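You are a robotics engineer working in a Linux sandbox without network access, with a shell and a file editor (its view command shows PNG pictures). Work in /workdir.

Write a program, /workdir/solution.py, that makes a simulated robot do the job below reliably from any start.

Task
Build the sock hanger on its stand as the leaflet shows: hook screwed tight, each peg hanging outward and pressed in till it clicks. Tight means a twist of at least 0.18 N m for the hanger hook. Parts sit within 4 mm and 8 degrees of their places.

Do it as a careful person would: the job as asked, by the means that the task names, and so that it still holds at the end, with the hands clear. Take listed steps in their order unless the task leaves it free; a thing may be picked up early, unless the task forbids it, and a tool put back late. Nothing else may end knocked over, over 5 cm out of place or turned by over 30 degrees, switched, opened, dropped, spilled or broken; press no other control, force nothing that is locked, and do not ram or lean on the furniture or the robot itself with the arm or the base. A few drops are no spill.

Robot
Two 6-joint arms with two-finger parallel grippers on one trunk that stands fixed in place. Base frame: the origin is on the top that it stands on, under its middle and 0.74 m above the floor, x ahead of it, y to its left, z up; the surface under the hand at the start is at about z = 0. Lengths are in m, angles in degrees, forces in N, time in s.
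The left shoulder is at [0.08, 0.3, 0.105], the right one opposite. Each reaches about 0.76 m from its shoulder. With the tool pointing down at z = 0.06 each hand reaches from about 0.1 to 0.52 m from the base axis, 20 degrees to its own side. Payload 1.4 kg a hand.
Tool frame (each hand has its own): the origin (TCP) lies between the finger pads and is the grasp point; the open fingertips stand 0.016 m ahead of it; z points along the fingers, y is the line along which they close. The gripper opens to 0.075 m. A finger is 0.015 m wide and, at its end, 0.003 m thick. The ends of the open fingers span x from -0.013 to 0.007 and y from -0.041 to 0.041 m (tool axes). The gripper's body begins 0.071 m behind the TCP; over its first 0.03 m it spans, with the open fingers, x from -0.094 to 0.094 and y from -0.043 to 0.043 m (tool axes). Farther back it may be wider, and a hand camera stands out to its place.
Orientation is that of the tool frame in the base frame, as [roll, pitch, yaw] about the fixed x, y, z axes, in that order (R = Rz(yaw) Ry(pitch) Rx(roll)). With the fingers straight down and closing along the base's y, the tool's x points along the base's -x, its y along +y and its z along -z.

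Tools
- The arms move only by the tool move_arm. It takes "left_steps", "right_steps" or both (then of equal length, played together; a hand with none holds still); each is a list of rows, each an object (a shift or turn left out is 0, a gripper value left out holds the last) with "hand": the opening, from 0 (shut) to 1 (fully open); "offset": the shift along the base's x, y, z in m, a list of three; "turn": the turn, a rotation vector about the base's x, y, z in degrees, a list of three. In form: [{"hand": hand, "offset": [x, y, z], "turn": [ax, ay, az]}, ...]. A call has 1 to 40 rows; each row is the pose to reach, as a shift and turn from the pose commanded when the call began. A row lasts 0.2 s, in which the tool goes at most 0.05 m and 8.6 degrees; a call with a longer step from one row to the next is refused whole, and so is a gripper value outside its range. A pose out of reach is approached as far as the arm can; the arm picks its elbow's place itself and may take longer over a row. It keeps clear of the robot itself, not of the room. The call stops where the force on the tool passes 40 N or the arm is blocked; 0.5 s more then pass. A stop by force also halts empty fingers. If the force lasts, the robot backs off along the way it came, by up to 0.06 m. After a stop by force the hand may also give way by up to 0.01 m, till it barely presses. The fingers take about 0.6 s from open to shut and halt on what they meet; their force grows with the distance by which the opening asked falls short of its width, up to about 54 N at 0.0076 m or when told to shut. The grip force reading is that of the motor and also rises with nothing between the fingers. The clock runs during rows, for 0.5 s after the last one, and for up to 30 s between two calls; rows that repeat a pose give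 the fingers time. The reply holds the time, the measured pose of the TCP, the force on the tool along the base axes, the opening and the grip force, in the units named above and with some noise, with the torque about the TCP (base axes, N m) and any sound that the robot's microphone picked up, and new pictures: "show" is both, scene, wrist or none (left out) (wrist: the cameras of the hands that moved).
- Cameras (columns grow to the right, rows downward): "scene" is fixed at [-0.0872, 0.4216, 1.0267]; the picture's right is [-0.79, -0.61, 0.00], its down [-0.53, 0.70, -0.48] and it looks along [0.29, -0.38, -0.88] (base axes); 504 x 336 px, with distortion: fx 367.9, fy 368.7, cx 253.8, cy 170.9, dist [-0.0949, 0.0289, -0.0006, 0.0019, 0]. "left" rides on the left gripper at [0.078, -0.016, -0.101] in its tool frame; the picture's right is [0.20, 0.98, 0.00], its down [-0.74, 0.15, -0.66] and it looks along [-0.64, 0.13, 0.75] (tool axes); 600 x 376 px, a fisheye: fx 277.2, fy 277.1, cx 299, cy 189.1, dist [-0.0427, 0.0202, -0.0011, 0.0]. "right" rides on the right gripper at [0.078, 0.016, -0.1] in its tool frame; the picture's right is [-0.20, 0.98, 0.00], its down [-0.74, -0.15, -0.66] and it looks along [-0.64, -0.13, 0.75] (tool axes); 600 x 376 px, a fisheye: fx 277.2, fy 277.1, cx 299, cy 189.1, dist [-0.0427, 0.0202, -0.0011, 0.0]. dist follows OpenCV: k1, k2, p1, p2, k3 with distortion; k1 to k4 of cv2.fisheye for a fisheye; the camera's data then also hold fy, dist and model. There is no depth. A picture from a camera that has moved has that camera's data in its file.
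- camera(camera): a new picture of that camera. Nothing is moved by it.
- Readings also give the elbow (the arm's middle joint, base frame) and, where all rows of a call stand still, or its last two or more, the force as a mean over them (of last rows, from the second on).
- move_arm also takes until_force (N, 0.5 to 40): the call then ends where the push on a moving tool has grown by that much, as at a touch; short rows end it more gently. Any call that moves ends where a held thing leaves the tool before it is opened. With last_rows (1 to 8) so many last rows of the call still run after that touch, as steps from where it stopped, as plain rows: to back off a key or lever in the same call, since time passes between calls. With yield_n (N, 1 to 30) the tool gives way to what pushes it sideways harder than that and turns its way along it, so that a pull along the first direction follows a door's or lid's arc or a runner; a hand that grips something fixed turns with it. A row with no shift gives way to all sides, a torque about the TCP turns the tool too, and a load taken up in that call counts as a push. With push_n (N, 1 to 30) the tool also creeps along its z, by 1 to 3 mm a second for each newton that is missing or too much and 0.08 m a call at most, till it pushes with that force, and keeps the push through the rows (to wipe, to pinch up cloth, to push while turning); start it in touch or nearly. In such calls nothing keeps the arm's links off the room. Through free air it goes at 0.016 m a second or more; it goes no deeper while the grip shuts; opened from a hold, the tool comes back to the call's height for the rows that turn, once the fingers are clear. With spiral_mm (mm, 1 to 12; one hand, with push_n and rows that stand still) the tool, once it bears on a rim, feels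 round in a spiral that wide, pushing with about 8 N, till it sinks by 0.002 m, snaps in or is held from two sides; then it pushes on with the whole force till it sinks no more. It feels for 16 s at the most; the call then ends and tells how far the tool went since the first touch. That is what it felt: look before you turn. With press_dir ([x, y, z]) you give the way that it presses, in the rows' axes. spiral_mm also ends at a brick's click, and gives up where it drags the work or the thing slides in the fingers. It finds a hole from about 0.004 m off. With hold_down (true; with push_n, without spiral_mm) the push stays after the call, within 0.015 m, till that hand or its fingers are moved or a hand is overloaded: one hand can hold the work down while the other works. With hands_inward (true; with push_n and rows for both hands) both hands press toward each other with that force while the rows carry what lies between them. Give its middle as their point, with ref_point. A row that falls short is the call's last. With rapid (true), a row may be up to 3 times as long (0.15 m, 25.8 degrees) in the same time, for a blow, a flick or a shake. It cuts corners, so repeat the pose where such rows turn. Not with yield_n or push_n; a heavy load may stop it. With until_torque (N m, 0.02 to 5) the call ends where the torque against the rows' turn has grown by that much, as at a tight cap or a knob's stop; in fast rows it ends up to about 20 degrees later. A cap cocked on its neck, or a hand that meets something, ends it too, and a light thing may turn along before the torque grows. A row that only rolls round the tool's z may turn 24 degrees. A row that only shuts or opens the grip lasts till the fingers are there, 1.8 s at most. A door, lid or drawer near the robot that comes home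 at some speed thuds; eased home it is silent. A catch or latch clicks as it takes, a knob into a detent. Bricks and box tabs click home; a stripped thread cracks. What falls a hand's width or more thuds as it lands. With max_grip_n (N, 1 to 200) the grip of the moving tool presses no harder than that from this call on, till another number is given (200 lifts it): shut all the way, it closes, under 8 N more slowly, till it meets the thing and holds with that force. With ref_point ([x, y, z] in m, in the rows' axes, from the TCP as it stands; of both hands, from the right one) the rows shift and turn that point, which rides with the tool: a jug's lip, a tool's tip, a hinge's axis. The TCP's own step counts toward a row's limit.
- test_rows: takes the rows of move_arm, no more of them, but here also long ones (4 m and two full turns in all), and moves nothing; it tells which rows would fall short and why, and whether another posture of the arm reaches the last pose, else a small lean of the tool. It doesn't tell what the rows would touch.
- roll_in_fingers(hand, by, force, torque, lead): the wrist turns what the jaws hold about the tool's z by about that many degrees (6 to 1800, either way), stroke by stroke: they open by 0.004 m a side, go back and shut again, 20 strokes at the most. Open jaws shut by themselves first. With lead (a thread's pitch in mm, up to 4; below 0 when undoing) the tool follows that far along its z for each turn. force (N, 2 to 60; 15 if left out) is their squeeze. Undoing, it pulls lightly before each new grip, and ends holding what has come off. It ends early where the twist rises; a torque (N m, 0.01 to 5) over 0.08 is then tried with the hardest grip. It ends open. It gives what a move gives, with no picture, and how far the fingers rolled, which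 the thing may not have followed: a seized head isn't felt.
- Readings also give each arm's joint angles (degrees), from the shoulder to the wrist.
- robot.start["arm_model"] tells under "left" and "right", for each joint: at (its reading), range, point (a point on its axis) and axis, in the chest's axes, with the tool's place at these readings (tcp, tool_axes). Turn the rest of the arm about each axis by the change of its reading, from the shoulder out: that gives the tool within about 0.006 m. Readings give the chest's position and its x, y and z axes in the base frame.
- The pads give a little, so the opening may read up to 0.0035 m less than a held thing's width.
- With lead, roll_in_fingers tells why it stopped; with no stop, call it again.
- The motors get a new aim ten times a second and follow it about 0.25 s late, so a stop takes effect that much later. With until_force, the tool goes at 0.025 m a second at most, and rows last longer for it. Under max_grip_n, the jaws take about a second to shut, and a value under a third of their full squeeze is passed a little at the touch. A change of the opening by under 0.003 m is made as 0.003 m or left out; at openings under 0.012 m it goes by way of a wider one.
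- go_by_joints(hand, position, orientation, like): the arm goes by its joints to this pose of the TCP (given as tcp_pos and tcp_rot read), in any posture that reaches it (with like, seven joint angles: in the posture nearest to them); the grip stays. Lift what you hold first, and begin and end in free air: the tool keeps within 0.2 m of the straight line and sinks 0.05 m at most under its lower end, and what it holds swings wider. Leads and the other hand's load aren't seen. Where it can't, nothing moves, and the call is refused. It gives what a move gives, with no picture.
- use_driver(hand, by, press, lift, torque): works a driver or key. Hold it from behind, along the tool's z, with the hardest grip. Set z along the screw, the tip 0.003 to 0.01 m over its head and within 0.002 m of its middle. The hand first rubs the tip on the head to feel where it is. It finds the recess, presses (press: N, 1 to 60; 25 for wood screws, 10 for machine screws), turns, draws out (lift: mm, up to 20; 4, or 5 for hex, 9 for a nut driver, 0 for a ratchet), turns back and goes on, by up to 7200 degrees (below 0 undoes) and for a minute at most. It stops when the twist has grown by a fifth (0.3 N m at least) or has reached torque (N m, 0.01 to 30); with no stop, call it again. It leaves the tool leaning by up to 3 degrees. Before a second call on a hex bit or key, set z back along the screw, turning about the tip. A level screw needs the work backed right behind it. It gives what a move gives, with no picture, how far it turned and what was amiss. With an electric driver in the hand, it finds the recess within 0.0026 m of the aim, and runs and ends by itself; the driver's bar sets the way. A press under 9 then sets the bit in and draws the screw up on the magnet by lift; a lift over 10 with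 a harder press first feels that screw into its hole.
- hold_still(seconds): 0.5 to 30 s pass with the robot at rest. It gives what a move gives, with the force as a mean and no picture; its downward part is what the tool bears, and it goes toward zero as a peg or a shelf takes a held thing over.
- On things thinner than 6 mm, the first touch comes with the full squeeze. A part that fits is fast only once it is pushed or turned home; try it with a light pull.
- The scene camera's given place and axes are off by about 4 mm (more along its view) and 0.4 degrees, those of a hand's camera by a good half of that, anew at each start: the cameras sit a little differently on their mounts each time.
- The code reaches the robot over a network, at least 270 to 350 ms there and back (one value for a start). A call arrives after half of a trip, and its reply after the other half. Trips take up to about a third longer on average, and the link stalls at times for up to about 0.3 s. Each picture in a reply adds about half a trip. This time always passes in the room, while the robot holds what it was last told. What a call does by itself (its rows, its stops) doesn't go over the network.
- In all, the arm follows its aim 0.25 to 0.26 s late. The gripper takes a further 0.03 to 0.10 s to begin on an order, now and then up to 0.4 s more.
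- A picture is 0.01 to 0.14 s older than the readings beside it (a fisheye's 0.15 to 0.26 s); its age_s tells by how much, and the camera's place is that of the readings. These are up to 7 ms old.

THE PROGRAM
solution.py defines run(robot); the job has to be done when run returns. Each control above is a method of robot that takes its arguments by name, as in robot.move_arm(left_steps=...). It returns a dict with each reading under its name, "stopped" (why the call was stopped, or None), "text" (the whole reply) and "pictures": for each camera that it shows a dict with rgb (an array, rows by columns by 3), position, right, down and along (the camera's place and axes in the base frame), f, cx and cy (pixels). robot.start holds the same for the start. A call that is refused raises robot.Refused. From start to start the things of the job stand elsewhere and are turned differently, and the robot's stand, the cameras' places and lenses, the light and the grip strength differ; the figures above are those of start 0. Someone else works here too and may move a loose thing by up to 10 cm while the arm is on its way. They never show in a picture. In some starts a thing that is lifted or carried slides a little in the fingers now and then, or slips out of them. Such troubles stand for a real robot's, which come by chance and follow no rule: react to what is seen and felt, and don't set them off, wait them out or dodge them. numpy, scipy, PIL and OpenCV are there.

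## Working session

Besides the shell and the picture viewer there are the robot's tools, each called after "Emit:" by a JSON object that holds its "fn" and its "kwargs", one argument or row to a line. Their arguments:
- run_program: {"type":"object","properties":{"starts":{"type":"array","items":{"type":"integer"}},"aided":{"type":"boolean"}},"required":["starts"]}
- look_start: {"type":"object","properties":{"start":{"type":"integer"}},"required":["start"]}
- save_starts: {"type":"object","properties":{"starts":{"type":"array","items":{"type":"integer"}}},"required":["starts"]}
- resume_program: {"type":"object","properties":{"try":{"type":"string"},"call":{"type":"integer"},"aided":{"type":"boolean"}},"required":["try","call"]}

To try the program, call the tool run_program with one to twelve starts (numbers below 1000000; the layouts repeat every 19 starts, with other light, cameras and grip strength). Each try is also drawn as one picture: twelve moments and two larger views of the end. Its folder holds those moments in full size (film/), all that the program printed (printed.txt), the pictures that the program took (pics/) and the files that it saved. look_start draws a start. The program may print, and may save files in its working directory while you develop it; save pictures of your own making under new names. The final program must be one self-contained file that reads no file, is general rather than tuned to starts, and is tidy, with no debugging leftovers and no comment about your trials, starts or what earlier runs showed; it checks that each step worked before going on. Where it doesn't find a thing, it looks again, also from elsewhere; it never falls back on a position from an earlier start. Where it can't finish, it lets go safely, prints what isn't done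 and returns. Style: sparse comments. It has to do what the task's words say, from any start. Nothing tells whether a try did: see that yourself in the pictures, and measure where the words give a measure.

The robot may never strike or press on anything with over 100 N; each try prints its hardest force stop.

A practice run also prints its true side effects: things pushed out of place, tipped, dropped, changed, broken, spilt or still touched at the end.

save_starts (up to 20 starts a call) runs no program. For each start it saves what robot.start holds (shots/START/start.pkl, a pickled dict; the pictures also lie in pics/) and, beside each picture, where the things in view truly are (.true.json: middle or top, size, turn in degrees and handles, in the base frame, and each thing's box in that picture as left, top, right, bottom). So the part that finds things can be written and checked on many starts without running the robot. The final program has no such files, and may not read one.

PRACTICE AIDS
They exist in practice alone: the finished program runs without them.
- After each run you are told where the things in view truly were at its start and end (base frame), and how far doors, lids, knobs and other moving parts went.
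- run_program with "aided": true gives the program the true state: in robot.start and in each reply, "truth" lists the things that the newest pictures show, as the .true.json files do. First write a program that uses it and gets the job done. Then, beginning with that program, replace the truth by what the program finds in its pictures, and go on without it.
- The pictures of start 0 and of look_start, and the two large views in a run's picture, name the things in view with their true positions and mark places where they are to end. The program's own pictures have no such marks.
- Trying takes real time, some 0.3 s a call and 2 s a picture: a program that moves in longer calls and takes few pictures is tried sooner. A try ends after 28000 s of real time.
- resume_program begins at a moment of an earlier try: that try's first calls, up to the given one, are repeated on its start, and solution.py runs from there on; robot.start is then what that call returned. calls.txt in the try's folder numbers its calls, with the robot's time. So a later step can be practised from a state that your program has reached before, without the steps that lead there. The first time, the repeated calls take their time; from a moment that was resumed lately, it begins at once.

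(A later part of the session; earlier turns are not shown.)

```bash
cd /workdir && cat src/g_hand.py src/h_kinds.py
```

```text
# ---------------------------------------------------------------- a hand: where it truly is, and moving it

STROKE = 0.075
STIFFNESS = np.array([80.0, 80.0, 80.0, 10.0, 10.0, 10.0])  # N m per radian
TIP = np.array([0.0, 0.0, 0.015])
TRIM = np.array([3, 3, 4, 0.8, 0.8, 0.8]) * UNITS
BASE, JOINT, TOOL, SAG, LASH, LOCAL = (slice(6 * k, 6 * k + 6) for k in range(6))
LOCAL_DOUBT = doubt(0.7, 0.7, 0.7, 0.25, 0.25, 0.25)


class Trouble(Exception):
    """A step went wrong in a way that trying again may mend."""


class Lost(Trouble):
    """A part is not where it was thought to be."""

    def __init__(self, thing, why):
        super().__init__(f"the {thing.kind.name} {why}")
        self.thing = thing


class Hand:
    """The readings are some millimetres and degrees off; a Kalman filter learns that error from the pictures."""

    def __init__(self, robot, name):
        self.robot, self.name = robot, name
        self.chain = Chain(robot.start["arm_model"][name], np.array(robot.start["chest position"]))
        self.error = np.zeros(36)
        self.cov = block_diag(doubt(8, 8, 5, 1.5, 1.5, 1.5), np.eye(6) * (1.5 * DEG) ** 2, doubt(3, 3, 3, 1, 1, 1),
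                              np.diag(np.array([0.01, 0.15, 0.2, 0.7, 0.7, 0.7]) * DEG) ** 2,
                              np.eye(6) * (0.2 * DEG) ** 2, LOCAL_DOUBT)
        self.lash, self.trim, self.read, self.thing, self.snaps = np.zeros(6), np.zeros(6), None, None, 0
        self.note(robot.start)
        self.sent, self.asked, self.drift = self.read.copy(), self.opening, 0.5
        self.mount = inv(self.read) @ View(robot.start["pictures"][name]).T
        self.mount_cov = doubt(2, 2, 3, 0.2, 0.2, 0.2)

    def note(self, reply):
        def get(key):
            return np.array(reply[f"{self.name}_{key}"], float)

        read = pose(get("tcp_pos"), Rotation.from_euler("xyz", get("tcp_rot"), degrees=True).as_matrix())
        q = get("joint angles")[self.chain.use] * DEG
        if self.read is not None:
            self.lash = np.clip(self.lash + (q - self.q) / (0.3 * DEG), -1, 1)
            step = between(self.read, read)
            keep = math.exp(-norm(step[:3]) / 0.15 - norm(step[3:]) / 0.7)
            self.error[LOCAL] *= keep
            self.cov[LOCAL] *= keep
            self.cov[:, LOCAL] *= keep
            self.cov[LOCAL, LOCAL] += (1 - keep ** 2) * LOCAL_DOUBT
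        self.read, self.q, self.opening = read, q, float(get("grip_width"))
        self.force, self.torque = get("force"), get("torque")
        self.snaps += any("heard" in line and ("snap" in line or "click" in line) for line in reply["text"].splitlines())

    def corrected(self, read, q, lash=0.0):
        T, points, axes = self.chain.frames(q)
        weights = np.array([[0, 0.65, 0.65, 0, 0, 0], [0, 0, 0.5, 0.5, 0, 0], [0, 0, 0, 0, 0.7, 0.7]]) * 9.8
        load = np.zeros(6)
        for w, last in zip(weights, (1, 2, 5)):
            arm = w @ points - w.sum() * points[:last + 1]
            load[:last + 1] += axes[:last + 1, 1] * arm[:, 0] - axes[:last + 1, 0] * arm[:, 1]
        e = self.error
        bent = self.chain.tool(q + e[JOINT] + e[SAG] * load + e[LASH] * lash)
        base = nudge(pose(self.chain.base), e[BASE]) @ pose(-self.chain.base)
        return nudge(base @ bent @ inv(T) @ read, e[TOOL] + e[LOCAL]), points, axes, load

    @property
    def T(self):
        return self.corrected(self.read, self.q, self.lash)[0]

    def reach(self, T, rounds=4):
        """The reading and the joint angles at which the tool truly is at T; None, None if too far."""
        read = T
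        for _ in range(rounds):
            q = self.chain.solve(read)
            if q is None:
                return None, None
            read = T @ inv(self.corrected(read, q, self.lash if rounds > 2 else 0.0)[0]) @ read
        return read, self.chain.solve(read)

    def room(self, T):
        rough = self.chain.room(self.chain.solve(T))
        return rough if not -12 * DEG < rough < 24 * DEG else self.chain.room(self.reach(T, 1)[1])

    def eye(self):
        """The camera as a body to fit, with the doubt that the filter has about it."""
        T, points, axes, load = self.corrected(self.read, self.q, self.lash)
        back = block_diag(T[:3, :3].T, T[:3, :3].T)
        J = back @ np.vstack([np.cross(axes, T[:3, 3] - points).T, axes.T])
        base = np.block([[np.eye(3), np.cross(np.eye(3), T[:3, 3] - self.chain.base).T], [np.zeros((3, 3)), np.eye(3)]])
        self.slope = np.hstack([back @ base, J, np.eye(6), J * load, J * self.lash, np.eye(6)])
        cov = self.slope @ self.cov @ self.slope.T + doubt(0.1, 0.1, 0.1, 0.04, 0.04, 0.04)
        return Body([], T @ self.mount, cov, pivot=inv(self.mount))

    def learn(self, eye):
        gain = self.cov @ self.slope.T @ inv(eye.cov)
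        self.error = self.error + gain @ eye.off()
        self.cov = self.cov - gain @ (eye.cov - eye.left) @ gain.T

    def fingers(self, opening):
        return [(shapes[side], shift(0, side * opening / 2, 0)) for shapes in (FINGERS, FINGER_BASES) for side in (1, -1)]

    def shapes(self, T, opening):
        own = self.fingers(opening) + [(WRIST, np.eye(4)), (CAMERA_ROD, np.eye(4)), (CAMERA, self.mount)]
        return [(s, T @ L) for s, L in own]

    def posture(self, T=None):
        q = None if T is None else self.reach(T, 1)[1]
        return self.q if q is None else q

    def links(self, T=None):
        arm = [(LINK, F) for F in self.chain.links(self.posture(T))[1:3]]
        return self.shapes(self.T if T is None else T, self.opening) + arm

    def balls(self, T=None):
        return self.chain.balls(self.posture(T))

    def width(self):
        return max(self.opening, self.thing.grasp.width) if self.thing else self.opening

    def view(self, reply):
        view = View(reply["pictures"][self.name])
        own = self.fingers(self.width()) + [(WRIST, np.eye(4))]
        view.free[view.cover([(s, inv(self.mount) @ L) for s, L in own], 3)] = 0
        return view

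    def find_fingers(self, reply):
        """Learns the camera's place on the gripper from the empty fingers in a picture."""
        view = View(reply["pictures"][self.name])
        view.free[280:] = 0
        eye = Body([], self.mount, self.mount_cov)
        fingers = [Body(self.fingers(self.opening)[:2], np.eye(4), weight=0.3)]
        search(view, eye, fingers, eye, count=150, blur=4)
        if refine(view, eye, fingers, reaches=(3, 2)) > 0.4:
            self.error[TOOL] += between(eye.T @ inv(self.mount), np.eye(4))
            self.mount, self.mount_cov = eye.T, eye.left + doubt(0.2, 0.2, 0.3, 0.01, 0.01, 0.01)

    def rows(self, poses, opening=None):
        rows = []
        for T in poses:
            row = {"offset": (T[:3, 3] - self.sent[:3, 3]).tolist(),
                   "turn": (rotvec(T[:3, :3] @ self.sent[:3, :3].T) / DEG).tolist()}
            rows.append(row if opening is None else dict(row, hand=min(1.0, max(0.0, opening / STROKE))))
        return rows

    def send(self, poses, opening=None, picture=False, **options):
        """Commands poses (as readings). Returns the reply; after a stop the command is taken to be the reading."""
        poses = list(poses) + [poses[-1]] * (2 if picture else 0)
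        for k in range(0, len(poses), 40):
            part, last = poses[k:k + 40], k + 40 >= len(poses)
            shown = {"show": "wrist"} if picture and last else {}
            try:
                reply = self.robot.move_arm(**{f"{self.name}_steps": self.rows(part, opening)}, **shown, **options)
            except self.robot.Refused as refusal:
                raise Trouble(f"a move was refused: {refusal}") from None
            self.note(reply)
            self.asked = self.asked if opening is None else opening
            self.sent = part[-1]
            if "out of reach" in reply["text"] and not reply["stopped"]:
                reply = dict(reply, stopped="it can't go that way")
            if reply["stopped"]:
                self.sent, self.trim, self.drift = self.read.copy(), np.zeros(6), 1.0
                break
        if self.thing and self.asked == 0 and self.opening < 0.4 * self.thing.grasp.width:
            raise Lost(self.let_go(), "slipped out of the fingers")
        return reply

    def take(self, thing, grasp, T):
        thing.T, thing.taken, thing.hand, thing.grasp, thing.slot, self.thing = T, T, self, grasp, None, thing
        thing.offset = np.zeros(3)

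    def let_go(self):
        thing = self.thing
        thing.T, thing.hand, self.thing = self.T @ thing.T, None, None
        return thing

    def steps(self, goal, step=0.03, turn=7 * DEG, start=None):
        start = self.sent if start is None else start
        d = between(start, goal)
        n = int(max(norm(d[:3]) / step, norm(d[3:]) / turn)) + 1
        return [blend(start, goal, (k + 1) / n) for k in range(n)]

    def command(self, T):
        """What to command for a true pose, allowing for how the arm has lately fallen short."""
        read, q = self.reach(T)
        if self.chain.room(q) < -0.5 * DEG:
            raise Trouble("a place is out of reach")
        return pose(read[:3, 3] + self.trim[:3], rot(self.trim[3:]) @ read[:3, :3])

    def go(self, T, step=0.02, touching=False, **options):
        """Straight to a true pose."""
        self.trim *= math.exp(-norm(self.miss(T)) / 0.05)
        reply = self.send(self.steps(self.command(T), step), **options)
        if not touching and not reply["stopped"]:
            short = np.r_[-self.miss(T), rotvec(T[:3, :3] @ self.T[:3, :3].T)]
            self.trim = np.clip(self.trim + 0.7 * short, -TRIM, TRIM)
        return reply

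    def wiggle(self, T, radius, point, twist=0.0, turns=3, **options):
        """Circles round a pose, first wider and then closer again, turning to and fro about a point of the tool."""
        poses, centre, start = [], pose(apply(T, point)), self.command(T) @ inv(T)
        for s in np.arange(1, 6 * turns + 1) / (6 * turns):
            size, a = math.sin(math.pi * s ** 1.5) ** 0.7 if s < 1 else 0.0, 2 * math.pi * turns * s
            move = flat(size * radius * math.cos(a), size * radius * math.sin(a), 0, size * twist * math.sin(1.5 * a))
            poses.append(start @ centre @ move @ inv(centre) @ T)
        return self.send(self.steps(poses[0]) + poses[1:], **options)

    def sweep(self, T, centre, angle, **options):
        """From a pose round an upright axis."""
        n = int(abs(angle) / (8.3 * DEG)) + 1
        poses = [self.sent]
        for k in range(1, n + 1):
            poses += self.steps(self.command(swung(T, centre, angle * k / n)), turn=8.5 * DEG, start=poses[-1])
        return self.send(poses, **options)

    def loaded(self, q, force):
        """The joint angles to aim at for the soft joints to push straight down with the fingertips."""
        T, points, axes = self.chain.frames(q)
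        return q - force * np.cross(axes, apply(T, TIP) - points)[:, 2] / STIFFNESS

    def bear(self, T, force):
        """From a touch at T, pushes down harder step by step till something snaps in or gives way.
        Tells whether it came to the full force."""
        snaps, lead = self.snaps, np.zeros(3)
        for load in np.linspace(0, force, round(force / 4) + 1):
            read = self.command(pose(lead) @ T)
            q = self.chain.solve(read)
            if q is None or self.chain.room(self.loaded(q, load)) < 0:
                return False
            goal = self.chain.tool(self.loaded(q, load)) @ inv(self.chain.tool(q)) @ read
            stopped = self.send(self.steps(goal, 0.006, 2 * DEG))["stopped"]
            miss = self.miss(T, TIP)
            if stopped or self.snaps > snaps or norm(miss / (5, 5, 9)) > MM:
                return False
            lead = np.r_[lead[:2] - 0.6 * miss[:2], miss[2]]
        return True

    def relax(self):
        self.send(self.steps(self.read, 0.02, 4 * DEG))

    def miss(self, T, point=(0, 0, 0)):
        return apply(self.T, point) - apply(T, point)

    def settle(self, T, within, point=(0, 0, 0), tries=5):
        """Goes on correcting till a point that rides with the tool is within so many millimetres."""
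        for _ in range(tries):
            if norm(self.miss(T, point) / within) < MM and norm(between(self.T, T)[3:]) < 0.9 * DEG:
                return
            self.go(T)
        if norm(self.miss(T, point)) > 0.007 or norm(between(self.T, T)[3:]) > 5 * DEG:
            raise Trouble(f"the {self.name} hand does not get to its place")

    def grip(self, opening, **options):
        return self.send([self.sent] * 2, opening, **options)


# ---------------------------------------------------------------- kinds of part, and ways to hold them

class Grasp:
    """The tool's pose in a part's frame, from where the fingertips end (mm) and how the tool points (degrees).
    A rough grasp, from the given rest, only serves to carry the part to where it can be taken better."""

    def __init__(self, tip, heading, tilt, width, cost=0.0, spare=7, frame=np.eye(4), rest=None):
        R = aim(heading * DEG, tilt * DEG)
        low = (6 if tilt >= 0 else -6) * R[2, 0]
        self.T = frame @ pose((np.array(tip) - R @ (1, 0, 15.5) - low * UP) * MM, R)
        self.width, self.open, self.cost = width * MM, (width + 2 * spare) * MM, cost
        self.name, self.rest, self.rough = (tuple(tip), heading, tilt), rest, rest is not None

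    def suits(self, rest):
        """Whether the hand stays over the table with the part resting so."""
        T = rest @ self.T
        return T[2, 2] < -0.3 and abs(T[2, 1]) < 0.45


class Kind:
    """hover: how far over its grasp a hand stops to look; lift: how far the part first goes straight up;
    entry: how far over its place it may first catch; tip: the point of it that has to find the way in;
    proud: how far over its place it rests until it is screwed or pressed home; held: its doubt in the fingers;
    beyond: how much farther from the camera it is than it looks;
    sides: on which it may come to lie when it falls, each with a direction, a width and points to pinch it by."""

    def __init__(self, name, shape, count, hover, lift, entry, tip, grasps, period=2 * math.pi, proud=0.0,
                 held=doubt(1.5, 0.5, 1.5, 0.6, 3, 0.8), beyond=0.0, sides=()):
        self.name, self.shape, self.count, self.period, self.proud, self.held = name, shape, count, period, proud, held
        self.hover, self.lift, self.entry, self.tip, self.beyond = hover, lift, entry, np.array(tip), beyond
        self.rests = [pose((0, 0, -shape.box[0][2]))] + [shape.resting(side[0]) for side in sides]
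        for rest, (_, across, width, points) in zip(self.rests[1:], sides):
            a, b, _ = rest[:3, :3] @ across
            for k, (x, y, z) in enumerate(apply(rest, np.array(points) * MM)):
                frame = inv(rest) @ flat(x, y, max(0.0035, z - 0.007), math.atan2(-a, b))
                grasps = grasps + [Grasp((0, 0, 0), heading, tilt, width, 3 + k + lean_cost(tilt, 10), 7, frame, rest)
                                   for heading in (0, 180) for tilt in range(-30, 61, 15)]
        self.grasps = sorted(grasps, key=lambda g: g.cost)

    def nearest_rest(self, T):
        return max(self.rests, key=lambda rest: rest[2, :3] @ T[2, :3])

    def rested(self, T, rest=None):
        """The nearest pose in which the part rests on the table."""
        rest = self.nearest_rest(T) if rest is None else rest
        turned = flat(0, 0, 0, yaw_of(T @ inv(rest))) @ rest
        return shift(*(apply(T, self.shape.middle) - apply(turned, self.shape.middle))[:2], 0) @ turned


def lean_cost(tilt, best):
    return abs(tilt - best) / 20 + max(0, -tilt) / 20


def hook_grasp(quarter, tilt, deep=8):
    """By the ring's faces for an even quarter, by its rim for an odd one."""
    x, y = rot(UP * quarter * math.pi / 2)[:2, 0] * deep
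    z, width = ((68, 8), (55, 54.5))[quarter % 2]
    return Grasp((x, y, z), 90 * quarter, tilt, width, lean_cost(tilt, 40) + (8 - deep) / 3, 10.2)


ARMS = Kind("arm", ARM, 8, 0.04, 0.022, 0.0112, (0.003, 0, 0), [
    Grasp((x, 0, 2), heading, tilt, 11.7, lean_cost(tilt, 20) + abs(x - 38) / 15 + heading / 400)
    for x in (38, 26, 52, 12, 64) for heading in (0, 180) for tilt in range(-20, 46, 10) if x < 60 or heading or tilt >= 0] + [
    Grasp((0, 0, -2.5), heading, tilt, 13, 2 + abs(roll) / 6 + lean_cost(tilt, 10) + abs(x - 45) / 30, 6,
          pose((x * MM, 0, 0.0058 + abs(roll) * 4e-5), rot((roll * DEG, 0, 0))), np.eye(4))
    for x in (45, 68, 20) for heading in (0, 180) for tilt in (-10, 5, 20, 35) for roll in (-24, -16, -8, 8, 16, 24)],
    sides=[((0, side, 0), UP, 11.6, [(x, -6 * side, 5.8) for x in (45, 70, 10)]) for side in (1, -1)]
    + [(UP, (0, 1, 0), 11.7, [(x, 0, 0) for x in (45, 70, 10)])])
HUBS = Kind("hub", HUB, 1, 0.05, 0.025, 0.0138, (0, 0, 0), [
    Grasp((0, 0, 33.5), heading, tilt, 14.1, lean_cost(tilt, 25), 10)
    for heading in range(0, 360, 15) for tilt in range(5, 46, 10)], 45 * DEG)
COVERS = Kind("cover", COVER, 1, 0.04, 0.025, 0.030, (0, 0, 0), [
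    Grasp((0, 0, 5.5), heading, tilt, 27.4, lean_cost(tilt, 25), 10)
    for heading in range(0, 360, 15) for tilt in range(5, 46, 10)], 0.0)
HOOKS = Kind("hook", HOOK, 1, 0.045, 0.02, 0.012, (0, 0, 0), [
    hook_grasp(quarter, tilt) for quarter in range(4) for tilt in range(20, 56, 5)] + [
    hook_grasp(quarter, tilt, 3) for quarter in (1, 3) for tilt in (45, 55, 65)], proud=0.0082,
    sides=[((0, side, 0), (1, 0, 0), 25.5, [(0, 0, 8)]) for side in (1, -1)])
PEGS = Kind("peg", PEG, 8, 0.035, 0.026, 0.013, (0, 0, -0.011), [
    Grasp((x, 0, 1.5), heading, tilt, 11.7, (x - 2) / 8 + lean_cost(tilt, 25), 6)
    for x in (3, 17) for heading in (0, 180) for tilt in range(-25, 76, 10)] + [
    Grasp((0, 0, 0), heading, tilt, 19.7, 1 + lean / 7 + lean_cost(tilt, 25), 6, pose((0.021, 0, z), rot((0, -lean * DEG, 0))))
    for lean, z in ((0, 0.0085), (7, 0.0095)) for heading in (90, 270) for tilt in range(-25, 76, 10)],
    proud=0.0035, held=doubt(0.6, 0.25, 0.6, 0.3, 1.0, 0.3), beyond=0.0008,
    sides=[(down, (0, 1, 0), 11.7, [(21, 0, -20), (21, 0, -44)]) for down in ((-1, 0, -0.6), (1, 0, 0))]
    + [((0, side, 0), (1, 0, 0), 13, [(21, 0, -30), (21, 0, -46)]) for side in (1, -1)])
PEGS.rests.reverse()  # the steadiest first
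KINDS = (HUBS, ARMS, COVERS, HOOKS, PEGS)
```

```bash
cd /workdir && cat src/k_skills.py src/o_run.py
```

```text
# ---------------------------------------------------------------- looking, travelling, picking up

JOSTLED = doubt(0.3, 0.3, 0.05, 0.05, 0.05, 0.5)
SLID = doubt(5, 0.1, 5, 0.1, 10, 0.1)
PLAY = doubt(1, 1, 0.2, 0.2, 0.2, 1.2)
SEATED = doubt(1, 1, 1.5, 1.5, 1.5, 1.5)
WIDE_OPEN = 0.055
FITS = 0.44


class Skills:
    def __init__(self, robot):
        self.robot = robot
        self.hands = [Hand(robot, name) for name in HANDS]
        self.world, self.busy, self.seen, self.wary = World(self.hands), None, None, 0.0

    def look(self, hand, reply=None, focus=None, spread=ON_TABLE):
        """Fits what is known to a picture of a hand's camera. Returns the bodies by thing."""
        world = self.world
        if reply is None or hand.name not in reply["pictures"]:
            reply = self.robot.camera(camera=hand.name)
        view, eye = hand.view(reply), hand.eye()
        world.mask_robot(view, eye.T, [world.other(hand)])

        def shows(thing):
            X = apply(inv(eye.T), thing.middle())
            return norm(X) < 0.3 + 2 * thing.shape.radius and X[2] > 0.4 * norm(X) - thing.shape.radius

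        def known():
            bodies = {t: t.body(t.cov + JOSTLED if t.built else t.cov) for t in shown
                      if (t.built or t.kind is None) and t is not focus}
            racked = [t for t in shown if t.racked is not None and t is not focus and world.rack in bodies]
            for t in racked:
                bodies[world.rack].shapes.append((t.shape, t.racked))
            if hand.thing:
                bodies[hand.thing] = self.held_body(hand, hand.thing.taken)
            return bodies, [Body(t.shape, t.T) for t in shown if t not in bodies and t is not focus and t not in racked]

        shown = [t for t in world.standing() if shows(t)]
        bodies, blockers = known()
        anchors = [b for t, b in bodies.items() if t is not world.leaflet]
        unsure = math.sqrt(np.trace(eye.cov[:3, :3]) + 0.12 ** 2 * np.trace(eye.cov[3:, 3:]))
        if unsure > 0.002:
            tries = []
            for _ in range(3 if unsure > 0.006 else 1):
                eye.T = eye.prior.copy()
                tries.append((search(view, eye, anchors, eye, blockers, blur=min(8.0, 2 + 700 * unsure)), eye.T))
            value, eye.T = max(tries, key=lambda t: t[0])
            if value < 0.45:
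                eye.T = eye.prior.copy()
        if world.of(HOOKS, True) and world.stand in bodies:
            self.follow_hanger(view, eye, bodies)
            bodies, blockers = known()
        rest = list(bodies.values()) + blockers
        if focus:
            bodies[focus] = self.find(view, eye, focus, rest, spread, min(unsure, 0.01))
        if hand.thing:
            bodies[hand.thing] = self.follow_held(view, Body([], eye.T), hand, [b for b in rest if not b.held])
        refine(view, eye, list(bodies.values()), blockers)
        if any(b.score > FITS and b.seen > 30 for b in bodies.values() if not b.held):
            hand.learn(eye)
        for t, b in bodies.items():
            if b.score > FITS and b.seen > 25 and b.cov is not None:
                t.T = hand.mount @ b.T if b.held else b.T
                if t.built or t.kind is None:
                    t.cov = b.left + doubt(0.1, 0.1, 0.02, 0.02, 0.02, 0.05)
        for t in world.things:
            if t.racked is not None and t is not focus:
                t.T = world.rack.T @ t.racked
        self.seen = view, eye
        return bodies

    def held_body(self, hand, T):
        return Body(hand.thing.shape, inv(hand.mount) @ T, hand.thing.kind.held, True, inv(T))

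    def follow_held(self, view, eye, hand, others):
        """The held part as it was taken, unless the picture fits clearly better with it slid between the fingers."""
        body, slid = self.held_body(hand, hand.thing.taken), self.held_body(hand, hand.thing.T)
        search(view, eye, [body], body, others, count=100, rounds=5, blur=4)
        refine(view, eye, [body], others, reaches=(3, 2))
        search(view, eye, [slid], slid, others, SLID, blur=10)
        slid = self.held_body(hand, hand.mount @ slid.T)
        refine(view, eye, [slid], others, reaches=(3, 2))
        if slid.score > max(FITS, body.score + 0.09 + 3 / (slid.seen + 1)) and slid.seen > 0.6 * body.seen:
            hand.thing.taken = hand.mount @ slid.T
            return slid
        return body

    def follow_hanger(self, view, eye, bodies):
        """The hanger has some play in the stand; moves all its parts by what a picture shows of that."""
        stand, parts = self.world.stand, [t for t in self.world.things if t.built and t.hand is None]
        firm = [t for t in parts if t.kind in (ARMS, COVERS)]
        whole = Body([(t.shape, t.T) for t in firm], np.eye(4), PLAY, pivot=raised(stand.T, 0.09))
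        others = [b for t, b in bodies.items() if t not in firm and t is not stand]
        if search(view, eye, [whole], whole, others + [bodies[stand]], count=100, rounds=5, blur=4) > 0.4:
            refine(view, eye, [whole, bodies[stand]], others, reaches=(3, 2))
        if whole.score > 0.5 and whole.seen > 80:
            for t in parts:
                t.T = whole.T @ t.T

    def find(self, view, eye, thing, blockers, spread, unsure):
        """Searches round the poses that a thing may be in."""
        best = None
        for T in [thing.T] + thing.others:
            body = Thing(thing.shape, T).body(spread)
            cov = spread + doubt(*[400 * unsure] * 3, *[100 * unsure] * 3)
            value = search(view, eye, [body], body, blockers, cov, blur=8 if spread[0, 0] > 1e-5 else 4)
            if best is None or value > best[0]:
                best = value, body
        body = best[1]
        d = body.off() * (1 if spread is ASKEW else np.array([1, 1, 0, 0, 0, 1]))
        body.prior = nudge(body.prior @ body.pivot, d) @ inv(body.pivot)
        return body

    def travel(self, hand, T, opening=None, picture=False, but=()):
        """To a true pose, round everything that is known."""
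        read, q = hand.reach(T)
        if hand.chain.room(q) < 0:
            raise Trouble("a place is out of reach")
        span = hand.width() if opening is None else max(opening, hand.opening)
        for margin, wary in ((0.022, self.wary), (0.016, self.wary / 2), (0.011, 0.0)):
            path = route(hand, q, obstacles(self.world, hand, but), span, margin, wary)
            if path:
                break
        else:
            raise Trouble("no free way for the arm")
        poses, fix = [], inv(hand.chain.tool(hand.q)) @ hand.read
        for a, b in zip(path, path[1:]):
            track = [hand.chain.tool(a + (b - a) * s) @ fix for s in np.linspace(0, 1, 9)]
            d = np.array([between(A, B) for A, B in zip(track, track[1:])])
            n = int(8 * max(norm(d[:, :3], axis=1).max() / 0.04, norm(d[:, 3:], axis=1).max() / (7.5 * DEG))) + 1
            shares = np.r_[0.4, np.arange(1, n + 1) + 0.2, n + 0.8] / (n + 1)
            poses += [hand.chain.tool(a + (b - a) * s) @ fix for s in list(shares) + [1]]
        hand.trim[:] = 0
        poses[-1] = read
        rows = []
        for P in poses:
            rows += hand.steps(P, 0.048, 8.4 * DEG, rows[-1] if rows else None)
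        reply = hand.send(rows, opening, picture)
        self.wary = min(0.04, self.wary + 0.015) if reply["stopped"] else 0.8 * self.wary
        if reply["stopped"]:
            raise Trouble(f"the {hand.name} arm was stopped: {reply['stopped']}")
        hand.sent, hand.drift = blend(hand.sent, hand.read, hand.drift), max(0.1, hand.drift / (1 + hand.drift))
        return reply

    def park(self, hand, azimuth=65):
        T = parking(self.world, hand, azimuth)
        if norm(hand.miss(T)) > 0.03:
            self.travel(hand, T)

    def glance(self):
        reply = self.robot.camera(camera="scene")
        view = View(reply["pictures"]["scene"])
        eye = Body([], view.T)
        self.world.mask_robot(view, view.T, self.hands)
        self.world.find_sides(view)
        self.world.find_fixtures(view, eye)
        if self.world.leaflet:
            self.world.discover(view, eye)

    def survey(self):
        for azimuth in (None, 75, 20, -15):
            if azimuth is not None:
                for hand in self.hands:
                    self.park(hand, azimuth)
            self.glance()
            if self.world.complete():
                return

    def vantage(self, hand, spot, turn=0.0, heights=(0.15, 0.19, 0.23)):
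        """A pose from which a hand's camera looks down on a spot of the table, or None."""
        way, around = math.atan2(*(spot[:2] - hand.chain.base[:2])[::-1]), obstacles(self.world, hand, parked=True)
        for back, tilt in ((0.03, 10), (0.03, 22), (0.07, 22), (0.12, 30), (0.2, 40), (-0.03, 5)):
            for height in heights:
                T = pose(np.r_[spot[:2], height] - rot(UP * way) @ (back, 0, 0), aim(way + turn, tilt * DEG))
                if hand.room(T) > 5 * DEG and around.gap(hand.shapes(T, STROKE), 0.035) > 0.03:
                    return T
        return None

    def get_bearings(self, hand):
        """Pictures of a fixture from a few sides, from which the filter learns the arm's error."""
        spots = [self.world.stand.middle(), self.world.rack.middle()]
        spot = spots[int(norm((spots[0] - hand.chain.base)[:2]) > 0.55)]
        for turn, height in ((0, 0.2), (45, 0.17), (-45, 0.17)):
            T = self.vantage(hand, spot, turn * DEG, [height])
            if T is not None:
                reply = self.travel(hand, T, STROKE if turn == 0 else WIDE_OPEN, picture=True)
                hand.find_fingers(reply)
                self.scan(hand, reply)

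    def inspect(self, spot, turn=0.0):
        """Looks for missing parts round a spot, with the nearer hand."""
        for hand in sorted(self.hands, key=lambda h: norm(h.chain.base[:2] - spot[:2]) - 0.1 * (h is self.busy)):
            T = self.vantage(hand, spot, turn * DEG)
            if T is not None:
                self.use(hand)
                return self.scan(hand, self.travel(hand, T, STROKE, picture=True))

    def scan(self, hand, reply=None):
        self.look(hand, reply)
        self.world.discover(*self.seen)

    def hunt(self, centre):
        """Looks for missing parts: where one last was, from farther off, and then all over the table."""
        ring = [centre[:2] + offset for offset in circle(0.11, 4, phase=45 * DEG)]
        table = [np.array([x, y]) for x in (0.2, 0.42) for y in np.arange(self.world.sides[0] + 0.15, self.world.sides[1], 0.2)]
        table.sort(key=lambda spot: norm(spot - centre[:2]))
        looks = [(self.scan, self.busy), (self.inspect, centre), (self.glance,), (self.inspect, centre, 50),
                 (self.inspect, centre, -50), (self.survey,)] + [(self.inspect, spot) for spot in ring + table]
        for look, *args in looks:
            if self.world.missing():
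                with contextlib.suppress(Trouble):
                    look(*args)
        for thing, turn in itertools.product(list(self.world.things), (0, 50, -50)):
            if thing in self.world.things and thing.sure <= GLIMPSED:
                with contextlib.suppress(Trouble):
                    self.inspect(thing.middle(), turn)

    def use(self, hand):
        self.busy = hand
        self.park(self.world.other(hand))

    def pick(self, hand, thing, grasp):
        hover = thing.kind.hover
        for _ in range(3):
            reply = self.travel(hand, self.above(hand, thing.T @ grasp.T, hover), max(WIDE_OPEN, grasp.open), picture=True)
            before = thing.T
            self.locate(hand, thing, reply, ASKEW if thing.askew else ON_TABLE)
            if strain(hand, thing.T @ grasp.T, grasp.open, obstacles(self.world, hand, [thing]), thing.kind.lift, 0.2) is None:
                raise Trouble(f"the {thing.kind.name} lies otherwise than it seemed")
            moved = between(before @ grasp.T, thing.T @ grasp.T)
            if norm(moved[:3]) < 0.02 and norm(moved[3:]) < 15 * DEG:
                break
        hand.go(self.above(hand, thing.T @ grasp.T, 0.7 * hover), opening=grasp.open)
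        reply = hand.go(raised(thing.T @ grasp.T, 0.006), step=0.008, picture=True)
        self.locate(hand, thing, reply, SEATED if thing.askew else doubt(2, 2, 0.15, 0.1, 0.1, 2))
        hand.settle(thing.T @ grasp.T, (1.2, 1.2, 1.2), tries=4)
        offset = between(grasp.T, inv(thing.T) @ hand.T) * [1, 0, 1, 0, 1, 0]
        hand.grip(0.0)
        if abs(hand.opening - grasp.width + 0.001) > 0.003:
            hand.grip(grasp.open)
            hand.go(self.above(hand, hand.T, hover))
            raise Lost(thing, "was missed by the fingers")
        hand.take(thing, grasp, inv(nudge(grasp.T, offset)))
        return hand.go(self.above(hand, hand.T, thing.kind.lift), step=0.008)

    def above(self, hand, T, height):
        """As far above a pose as asked, or as the arm gets."""
        for share in (1, 0.85, 0.7, 0.55, 0.4):
            if hand.room(raised(T, share * height)) > 1.5 * DEG:
                break
        return raised(T, share * height)

    def locate(self, hand, thing, reply, spread):
        body = self.look(hand, reply, thing, spread)[thing]
        if body.seen <= 25:
            raise Trouble(f"the {thing.kind.name} is out of sight")
        if body.score <= FITS:
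            raise Lost(thing, "is not where it was")
        thing.sure, thing.cov, thing.racked, thing.others = 1.0, body.left, None, []


# ---------------------------------------------------------------- the whole job

class Job(Fastener):
    def __init__(self, robot):
        super().__init__(robot)
        self.ready = self.straight = False
        self.hunts = 0

    def begin(self):
        self.survey()
        if len(self.world.fixtures()) < 3:
            raise Trouble("the stand, the leaflet or the peg rack can't be found")
        for hand in self.hands:
            self.park(hand)
        for hand in self.hands:
            self.use(hand)
            self.get_bearings(hand)
        self.make_room()
        self.ready = True

    def to_do(self):
        """What is left, in the leaflet's order: words, action and arguments."""
        steps = [] if self.ready else [("finding the parts", self.begin)]
        for kind in KINDS:
            if self.empty(kind):
                steps.append((f"placing {len(self.empty(kind))} {kind.name}(s)", self.step, kind))
            loose = kind.count - sum(t.fast for t in self.world.of(kind))
            if kind is HOOKS and loose:
                steps.append(("tightening the hook", self.screw))
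            if kind is PEGS and loose:
                steps.append((f"pressing {loose} peg(s) in", self.press_pegs))
        return steps if self.straight else steps + [("straightening the hanger", self.finish)]

    def finish(self):
        self.straighten()
        self.straight = True

    def recover(self):
        """Frees the hands and looks for what is missing."""
        for hand in self.hands:
            if hand.thing:
                self.put_aside(hand)
        if self.ready and self.world.missing() and self.hunts < 3:
            self.hunt((self.world.lost or [self.world.stand])[-1].middle())
            self.hunts = self.hunts + 1 if self.world.missing() else 0

    def work(self):
        failures = 0
        for _ in range(90):
            if not self.to_do() or failures > 8:
                return
            try:
                self.recover()
                _, action, *args = self.to_do()[0]
                action(*args)
                failures = 0
            except Trouble as trouble:
                failures += 1
                print(f"Setback: {trouble}.")
                if isinstance(trouble, Lost):
                    self.world.lose(trouble.thing)
                    self.hunts = 0

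    def leave(self):
        """Sets down whatever is held and takes the hands away."""
        for hand in sorted(self.hands, key=lambda h: h is not self.busy):
            for _ in range(3):
                with contextlib.suppress(Trouble):
                    if hand.thing:
                        self.put_aside(hand)
                    self.park(hand)
                    break
            if hand.thing:
                with contextlib.suppress(Trouble):
                    hand.go(raised(hand.T, -lowest([(hand.thing.shape, hand.T @ hand.thing.T)])), 0.005, True, until_force=6)
                hand.grip(STROKE)
                with contextlib.suppress(Trouble):
                    hand.go(self.above(hand, hand.T, 0.06))


def run(robot):
    job = Job(robot)
    for hand in job.hands:
        hand.find_fingers(robot.start)
    try:
        job.work()
    finally:
        job.leave()
    left = [step[0] for step in job.to_do()]
    print("Not done: " + ", ".join(left) + "." if left else "The sock hanger is built.")
```

```bash
cd /workdir && cat src/n_fasten.py src/z_dev.py exp/e6.py
```

```text
# ---------------------------------------------------------------- screwing the hook on, pressing the pegs in

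QUARTER = math.pi / 2
WRENCH = [hook_grasp(quarter, 50) for quarter in range(4)]
PITCH = 0.0015
TIGHT = 0.42  # N m as read: the 0.18 asked for, the joints' friction and a margin
PUSHES = [Grasp((0, 0, 0), heading, tilt, 0, lean_cost(tilt, 15), 0,
                shift(*(rot(UP * heading * DEG) @ (0.006 * math.cos(tilt * DEG) * np.sign(tilt + 1), 0, 0.0072))) @ shift(0.001, 0, 0))
          for heading in range(0, 360, 30) for tilt in range(-10, 71, 10)]
HOLDS = [Grasp(rot(UP * (heading + side) * DEG) @ (-27, 0, 3.8), heading, tilt, 0, lean_cost(tilt, 50) + abs(side) / 100, 0)
         for heading in range(0, 360, 15) for side in (0, 50, -50) for tilt in range(30, 81, 10)]


def upright(T):
    return flat(*T[:3, 3], yaw_of(T))


class Fastener(Builder):
    def swing(self, hand):
        """How far to either side of its bearing a hand can swing round the hook."""
        hook = self.filled[HOOKS, 0]
        around = obstacles(self.world, hand, [hook], True)
        for half in range(0, 56, 4):
            for side in (1, -1):
                T = flat(*hook.T[:3, 3], self.bearing(hand) + side * half * DEG) @ WRENCH[0].T
                if hand.room(T) < 3 * DEG or around.gap(hand.shapes(T, STROKE)) < 0.008:
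                    return (half - 4) * DEG
        return 52 * DEG

    @contextlib.contextmanager
    def wrench_hand(self):
        """The hand that gets farthest round the hook; it lets go and rises whatever happens."""
        hand = max(self.hands, key=lambda h: (self.swing(h), h is self.busy))
        self.use(hand)
        try:
            yield hand
        finally:
            hand.relax()
            hand.grip(STROKE)
            hand.go(self.above(hand, hand.T, 0.02))

    def straddle(self, hand, high, near, check):
        """Puts the open fingers round the hook's ring, heading at most a quarter turn short of high."""
        hook = self.filled[HOOKS, 0]
        heading = high - (high - yaw_of(hook.T)) % QUARTER
        grasp = WRENCH[round((heading - yaw_of(hook.T)) / QUARTER) % 4]
        T, centre = upright(hook.T) @ grasp.T, hook.T[:3, 3]
        if near:
            turn = wrap(heading - heading_of(hand.T))
            reply = hand.sweep(swung(T, centre, -turn), centre, turn, opening=STROKE, picture=check)
        else:
            reply = self.travel(hand, T, STROKE, check)
        if check:
            self.locate(hand, hook, reply, doubt(1, 1, 1, 1.5, 1.5, 2 if near else 4))
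            T = upright(hook.T) @ grasp.T
            hand.settle(T, (1.2, 1.2, 3), tries=2)
        return T, grasp

    def tighten(self, hand, T, grasp, low):
        """Turns on in small steps with the hardest grip. Tells whether the hook took the twist."""
        centre, firm = self.filled[HOOKS, 0].T[:3, 3], 0
        angle = wrap(heading_of(hand.T) - heading_of(T))
        while firm < 2 and angle > wrap(low - heading_of(T)) and hand.opening < grasp.width + 0.004:
            hand.sweep(swung(T, centre, angle), centre, -6 * DEG, opening=0.0)
            angle, firm = angle - 6 * DEG, firm + 1 if hand.torque[2] > TIGHT else 0
        hand.relax()
        hand.grip(STROKE)
        return firm == 2

    def screw(self):
        """Quarter turns, gripping the ring by its faces and by its rim in turn."""
        hook = self.filled[HOOKS, 0]
        with self.wrench_hand() as hand:
            high = self.bearing(hand) + self.swing(hand)
            low, stiff = high - 100 * DEG, False
            for stroke in range(45):
                T, grasp = self.straddle(hand, high, stroke > 0, stiff or stroke % 3 == 0)
                before = heading_of(hand.T)
                reply = hand.sweep(T, hook.T[:3, 3], wrap(low - heading_of(T)), opening=grasp.width - 0.004, until_torque=0.3)
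                stiff = bool(reply["stopped"]) or hand.torque[2] > 0.3
                tight = stiff and self.tighten(hand, T, grasp, low)
                turned = wrap(heading_of(hand.T) - before)
                hook.T = flat(*hook.T[:2, 3], hook.T[2, 3] + PITCH * turned / (2 * math.pi), yaw_of(hook.T) + turned)
                if tight:
                    self.locate(hand, hook, None, doubt(1, 1, 1.5, 1.5, 1.5, 4))
                    if hook.T[2, 3] > self.place(HOOKS, 0)[2, 3] + 0.003:
                        raise Trouble("the hook is stiff before it is down")
                    hook.fast = True
                    return
        raise Trouble("the hook does not get tight")

    def skew(self):
        """How far the hanger has turned in the play that it has in the stand."""
        heads = [apply(inv(self.world.stand.T) @ arm.T, (0.0905, 0, 0)) for arm in self.world.of(ARMS)]
        return float(np.mean([wrap(math.atan2(y, x), 45 * DEG) for x, y, _ in heads]))

    def straighten(self):
        """Turns the hanger, by its hook, to the middle of that play."""
        if abs(self.skew()) < 1.0 * DEG:
            return
        with self.wrench_hand() as hand:
            T, grasp = self.straddle(hand, self.bearing(hand) + 45 * DEG, False, True)
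            centre, angle = self.filled[HOOKS, 0].T[:3, 3], 0.0
            self.look(hand, hand.grip(grasp.width - 0.003, picture=True))
            for _ in range(4):
                if abs(self.skew()) > 0.6 * DEG and abs(hand.torque[2]) < 0.2:
                    angle -= np.clip(self.skew(), -2 * DEG, 2 * DEG)
                    self.look(hand, hand.go(swung(T, centre, angle), touching=True, picture=True))

    def pushes(self, hand, slot):
        """The ways for a hand to press a peg: cost, grasp, and the shapes and balls of the arm as it does."""
        peg, around, ways = self.filled[PEGS, slot], obstacles(self.world), []
        far = max(0.0, norm((peg.T[:3, 3] - hand.chain.base)[:2]) - 0.35)
        for grasp in PUSHES:
            T = raised(upright(peg.T) @ grasp.T, 0.003)
            cost = strain(hand, T, 0.0, around, 0.015)
            deep = None if cost is None else hand.loaded(hand.posture(T), 26.0)
            if hand.chain.room(deep) > DEG:
                again = sum(1 + (g.name[1] == grasp.name[1]) for h, g in peg.tried if h is hand)
                cost += grasp.cost + 0.3 * abs(hand.chain.solve(T)[5]) + 15 * far + again
                ways.append((cost, grasp, hand.shapes(T, 0.0), np.vstack([hand.balls(raised(T, 0.015)), hand.chain.balls(deep)])))
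        return sorted(ways, key=lambda w: w[0])[:24]

    def plan_pressing(self, slots):
        """The hand to press, the pose in which the other holds the hanger down, and a grasp for each slot it is to do."""
        ways = {(hand, slot): self.pushes(hand, slot) for hand in self.hands for slot in slots}
        plans, least = [], dict.fromkeys(slots, math.inf)
        for hand in self.hands:
            holder = self.world.other(hand)
            around, holds = obstacles(self.world), []
            for grasp in HOLDS if any(ways[hand, slot] for slot in slots) else ():
                T = self.place(COVERS, 0) @ grasp.T
                cost = strain(holder, raised(T, 0.003), 0.0, around, 0.02)
                if cost is not None:
                    holds.append((cost + grasp.cost, T))
            for cost, T in sorted(holds, key=lambda h: h[0])[:30]:
                body, balls, chosen = Obstacles(holder.shapes(T, 0.0)), holder.balls(T), {}
                for slot in slots:
                    gaps, liked = [apart(way[3], balls) for way in ways[hand, slot]], 0.04 + 0.02 * len(self.filled[PEGS, slot].tried)
                    near = [(way[0] + 5 * max(0, 1 - gap / liked), *way[1:]) for way, gap in zip(ways[hand, slot], gaps) if gap > 0.01]
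                    for way in sorted(near, key=lambda w: w[0]):
                        if body.gap(way[2], 0.031, 0.03) > 0.03:
                            chosen[slot], least[slot] = way, min(least[slot], way[0])
                            break
                plans.append((cost, hand, T, chosen))
        best = -math.inf, None
        for cost, hand, T, chosen in plans:
            good = {slot: way for slot, way in chosen.items() if way[0] < least[slot] + 1.5}
            worth = sum(4 + least[slot] - way[0] for slot, way in good.items()) - cost
            if good and worth > best[0]:
                best = worth, (hand, T, {slot: way[1] for slot, way in good.items()})
        if best[1] is None:
            raise Trouble("no way to press the last pegs")
        return best[1]

    def hold_down(self, hand, T):
        local = inv(self.place(COVERS, 0)) @ T
        self.look(hand, self.travel(hand, self.above(hand, T, 0.02), 0.0, picture=True))
        T = self.place(COVERS, 0) @ local
        hand.go(raised(T, 0.005))
        hand.bear(T, 7.0)

    def press(self, hand, slot, grasp):
        """Pushes on a peg's block with the shut fingers till it snaps in, or has twice borne far more than that takes."""
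        peg = self.filled[PEGS, slot]

        def tool():
            place = self.place(PEGS, slot)
            return flat(*place[:2, 3], max(peg.T[2, 3], place[2, 3] + 0.002), yaw_of(place)) @ grasp.T

        peg.tried.append((hand, grasp))
        self.locate(hand, peg, self.travel(hand, self.above(hand, tool(), 0.018), 0.0, picture=True), SEATED)
        if not self.is_home(peg, slot):
            raise Lost(peg, "does not sit right")
        hand.go(raised(tool(), 0.005))
        hand.settle(raised(tool(), 0.004), (1, 1, 3), apply(inv(grasp.T), (0, 0, 0.0072)), 2)
        snaps = hand.snaps
        try:
            borne = hand.bear(tool(), 32.0) and hand.force[2] > 26.0
        finally:
            hand.relax()
            reply = hand.go(self.above(hand, hand.T, 0.02), 0.01, picture=True)
        peg.fast = hand.snaps > snaps or (borne and peg.borne)
        peg.borne = borne
        self.look(hand, reply)

    def press_pegs(self):
        """One hand holds the hanger down, or it would tip; the other presses the pegs that it gets at."""
        hand, hold, grasps = self.plan_pressing([slot for slot in range(PEGS.count) if not self.filled[PEGS, slot].fast])
        holder = self.world.other(hand)
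        self.use(holder)
        try:
            self.hold_down(holder, hold)
            for slot in sorted(grasps, key=lambda slot: wrap(yaw_of(self.place(PEGS, slot)) - heading_of(hold))):
                self.press(hand, slot, grasps[slot])
        finally:
            holder.relax()
            holder.go(self.above(holder, holder.T, 0.025), 0.01)
        self.use(holder)
        if not all(self.filled[PEGS, slot].fast for slot in grasps):
            raise Trouble("a peg did not click")


# ================================================================ DEV ONLY
import pickle, time, os, traceback
np.set_printoptions(suppress=True, linewidth=200, precision=2)
CALLS = [0]
T0 = time.time()
def mm(v): return np.round(np.asarray(v) * 1000, 1)
def six(d): return np.round(np.asarray(d) / UNITS, 1)
def log(*a): print('[%d]' % CALLS[0], *a, flush=True)
class Proxy:
    def __init__(self, robot): self.r = robot; self.start = robot.start; self.Refused = robot.Refused; self.last = robot.start; self.truth = None
    def __getattr__(self, name):
        f = getattr(self.r, name)
        def call(**kw):
            CALLS[0] += 1
            r = f(**kw); self.last = r
            extra = [l for l in r['text'].split('\n') if not l.startswith(('time', 'left_', 'right_', 'chest', 'left joints', 'right joints', 'head pan'))]
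            if (extra or r['stopped']) and name != 'camera': log('   ', name, 'stopped:', r['stopped'], extra)
            if r.get('truth'): self.truth = r['truth']
            return r
        return call
def thing_name(t): return t.kind.name if t.kind else {STAND: 'stand', RACK: 'rack', LEAFLET: 'leaf'}[t.shape]
_look = Skills.look
def dev_look(self, hand, *a, **kw):
    t0 = time.time(); bodies = _look(self, hand, *a, **kw); view, eye = self.seen
    log('look', hand.name, 'eye', six(eye.off()), ' '.join('%s%s:%.2f/%d%s' % ('*' if b.held else '', thing_name(t), b.score, b.seen, str(six(b.off())).replace('  ', ' ') if (b.held or (t.kind and not t.built and t.racked is None)) else '') for t, b in bodies.items() if b.seen), '%.1fs' % (time.time() - t0))
    im = cv2.resize(view.rgb[:, :, ::-1], None, fx=2, fy=2, interpolation=cv2.INTER_CUBIC)
    m = cv2.resize(view.free, None, fx=2, fy=2, interpolation=cv2.INTER_NEAREST) == 0
    im[m] = im[m] * 0.8 + 25
    bl = [Body(t.shape, t.T) for t in self.world.standing() if t not in bodies]
    for b, parts in zip(bodies.values(), edge_points(view, eye, list(bodies.values()), bl)):
        for p in parts:
            for u, v in p[2]: cv2.circle(im, (int((u * 2 + .5) * 16), int((v * 2 + .5) * 16)), 10, (255, 0, 255) if b.held else (0, 0, 255), -1, cv2.LINE_AA, 4)
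    os.makedirs('ov', exist_ok=True); cv2.imwrite('ov/%04d_%s.jpg' % (CALLS[0], hand.name), im[::-1, ::-1], [1, 85])
    pickle.dump((hand.name, hand.mount, hand.width(), hand.q, hand.lash, hand.read, eye.T, eye.prior, [(thing_name(t), b.T, b.held, b.score, b.seen, t.built) for t, b in bodies.items()]), open('ov/%04d.pkl' % CALLS[0], 'wb'))
    return bodies
Skills.look = dev_look
def singletons():
    out = {}
    for k, v in globals().items():
        if isinstance(v, (Shape, Kind)) or (isinstance(v, type) and v.__module__ == Shape.__module__): out[k] = v
    return out
def save(job, name):
    S = {id(v): k for k, v in singletons().items()}; S[id(job.robot)] = 'ROBOT'; memo = {}
    def enc(o):
        if id(o) in S: return ('@', S[id(o)])
        if type(o).__module__ == Shape.__module__:
            if id(o) not in memo:
                memo[id(o)] = None; memo[id(o)] = (type(o).__name__, {k: enc(v) for k, v in o.__dict__.items() if k != 'seen'})
            return ('#', id(o))
        if isinstance(o, (list, tuple)): return ('L' if isinstance(o, list) else 'T', [enc(v) for v in o])
        if isinstance(o, dict): return ('D', [(enc(k), enc(v)) for k, v in o.items()])
        return ('=', o)
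    root = enc(job)
    pickle.dump((root, memo, CALLS[0]), open('ck_%04d.pkl' % CALLS[0], 'wb')); log('CHECKPOINT', name, 'real %.0fs' % (time.time() - T0), 'sim', job.robot.last.get('time'))
def load(path, robot):
    root, memo, n = pickle.load(open(path, 'rb')); S = singletons(); S['ROBOT'] = robot
    objs = {k: object.__new__(S[c]) for k, (c, _) in memo.items()}
    def dec(o):
        t, v = o
        return S[v] if t == '@' else objs[v] if t == '#' else [dec(x) for x in v] if t == 'L' else tuple(dec(x) for x in v) if t == 'T' else {dec(a): dec(b) for a, b in v} if t == 'D' else v
    for k, (c, d) in memo.items(): objs[k].__dict__.update({a: dec(b) for a, b in d.items()})
    CALLS[0] = n
    return dec(root)
def state(hand, T=None, point=(0, 0, 0), tag=''):
    log(tag, hand.name, 'pos', mm(apply(hand.T, point)), 'miss', mm(hand.miss(T, point)) if T is not None else '', 'rot', six(between(T, hand.T))[3:] if T is not None else '', 'F', hand.force, 'M', hand.torque, 'open', mm(hand.opening), 'room %.0f' % (hand.chain.room(hand.q) / DEG))
def wrap_method(cls, name, after=None, before=None):
    f = getattr(cls, name)
    def g(self, *a, **k):
        if before: before(self, *a, **k)
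        r = f(self, *a, **k)
        if after: after(self, r, *a, **k)
        return r
    setattr(cls, name, g)
def gname(g): return '%s/%d/%d' % (np.round(g.name[0]).astype(int).tolist(), g.name[1], g.name[2])
def brief(T): return '%s yaw %.1f tilt %.1f' % (mm(T[:3, 3]), yaw_of(T) / DEG, tilt_of(T) / DEG)
wrap_method(Planner, 'next_move', lambda s, r, *a: log('PLAN', s.kind.name, mm(r[0].middle()), r[1].name, gname(r[2]), 'slot', r[3], '' if r[4] is None else 'RELAY ' + brief(r[4])))
wrap_method(Builder, 'proud', lambda s, r, hand, place: log('   part off', six(between(place, hand.T @ hand.thing.T)), 'tip %.1f' % (r * 1000), 'F', hand.force, 'M', hand.torque, 'lag', six(between(hand.sent, hand.read))[:3]))
wrap_method(Builder, 'release', lambda s, r, *a: log('   released', r.kind.name, brief(r.T)))
wrap_method(Hand, 'wiggle', before=lambda s, *a, **k: log('   wiggle'))
def joints(hand, tag):
    q = hand.chain.solve(hand.sent); q0 = hand.chain.solve(hand.read)
    log(tag, 'true', mm(hand.T[:3, 3]), 'lag', mm(hand.read[:3, 3] - hand.sent[:3, 3]), np.round(rotvec(hand.read[:3, :3] @ hand.sent[:3, :3].T) / DEG, 1), 'dq', None if q is None or q0 is None else np.round((q0 - q) / DEG, 2), 'F', hand.force, 'M', hand.torque)
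# the final program with logging
def after_home(s,r,t,slot):
    d=between(s.place(t.kind,slot),t.T)
    if norm(d[:3])<0.02: log('   HOME?',t.kind.name,slot,six(d),r)
wrap_method(Builder,'is_home',after_home)
wrap_method(Hand,'take',lambda s,r,t,g,T: log('   took',t.kind.name,six(between(g.T,inv(T))),'open',mm(s.opening)))
_fh=Skills.follow_held
def fh(s,view,eye,hand,others):
    b=hand.thing.taken; r=_fh(s,view,eye,hand,others)
    if hand.thing.taken is not b: log('   SLID',six(between(inv(b),inv(hand.thing.taken))),'%.2f'%r.score)
    return r
Skills.follow_held=fh
BEAR=[None]
_send=Hand.send
def send(s,*a,**k):
    r=_send(s,*a,**k)
    if BEAR[0] is not None: log('   bear',s.name,'miss',mm(s.miss(BEAR[0],TIP)),'rot',six(between(BEAR[0],s.T))[3:],'F',s.force)
    return r
Hand.send=send
_bear=Hand.bear
def bear(s,T,f):
    BEAR[0]=T
    try: return _bear(s,T,f)
    finally: BEAR[0]=None
Hand.bear=bear
wrap_method(Builder,'make_room',lambda s,r: log('ROOM after',brief(s.world.leaflet.T)),lambda s: log('ROOM before',brief(s.world.leaflet.T)))
wrap_method(Builder,'set_down',before=lambda s,h,spot: log('SET DOWN',h.thing.kind.name,brief(spot)))
wrap_method(Hand,'sweep',lambda s,r,T,c,a,**k: a<0 and log('   sweep %.0f'%(a/DEG),'Mz',s.torque[2],'open',mm(s.opening),'F',s.force))
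wrap_method(Fastener,'straddle',lambda s,r,*a: log('STROKE',gname(r[1]),'z',mm(s.filled[HOOKS,0].T[2,3]-s.place(HOOKS,0)[2,3])))
wrap_method(Fastener,'tighten',lambda s,r,*a: log('TIGHTEN',r))
wrap_method(Fastener,'skew',lambda s,r: log('SKEW %.2f'%(r/DEG),'Mz',s.busy.torque[2]))
wrap_method(Fastener,'plan_pressing',lambda s,r,*a: log('PRESS',r[0].name,{k:gname(g) for k,g in r[2].items()},'hold',mm(r[1][:3,3]-s.world.stand.T[:3,3]),round(heading_of(r[1])/DEG),round(180-tilt_of(r[1])/DEG)))
wrap_method(Fastener,'press',lambda s,r,h,slot,g: log('PRESSED',slot,s.filled[PEGS,slot].fast))
wrap_method(World,'add',before=lambda s,t: log('   ADD',t.kind.name,brief(t.T),'sure %.2f'%t.sure,'askew' if t.askew else ''))
wrap_method(World,'lose',before=lambda s,t: log('LOSE',t.kind.name,brief(t.T)))
STAGE=[None]
def stage(job):
    t=job.to_do(); name=t[0][0].translate({ord(c):None for c in '0123456789'}) if t else 'end'
    if name!=STAGE[0]:
        STAGE[0]=name; save(job,name)
        if job.ready and job.empty(HUBS):
            for t in job.world.fixtures()+job.world.things: log('  ',thing_name(t),mm(t.middle()),round(yaw_of(t.T)/DEG),round(t.sure,2))
wrap_method(Job,'recover',before=stage)
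def ended(job,r):
    save(job,'end'); log('stand',brief(job.world.stand.T))
    for (k,s),t in job.filled.items(): log('  ',k.name,s,brief(t.T))
wrap_method(Job,'leave',ended)
_run=run
def run(robot): _run(Proxy(robot))
```

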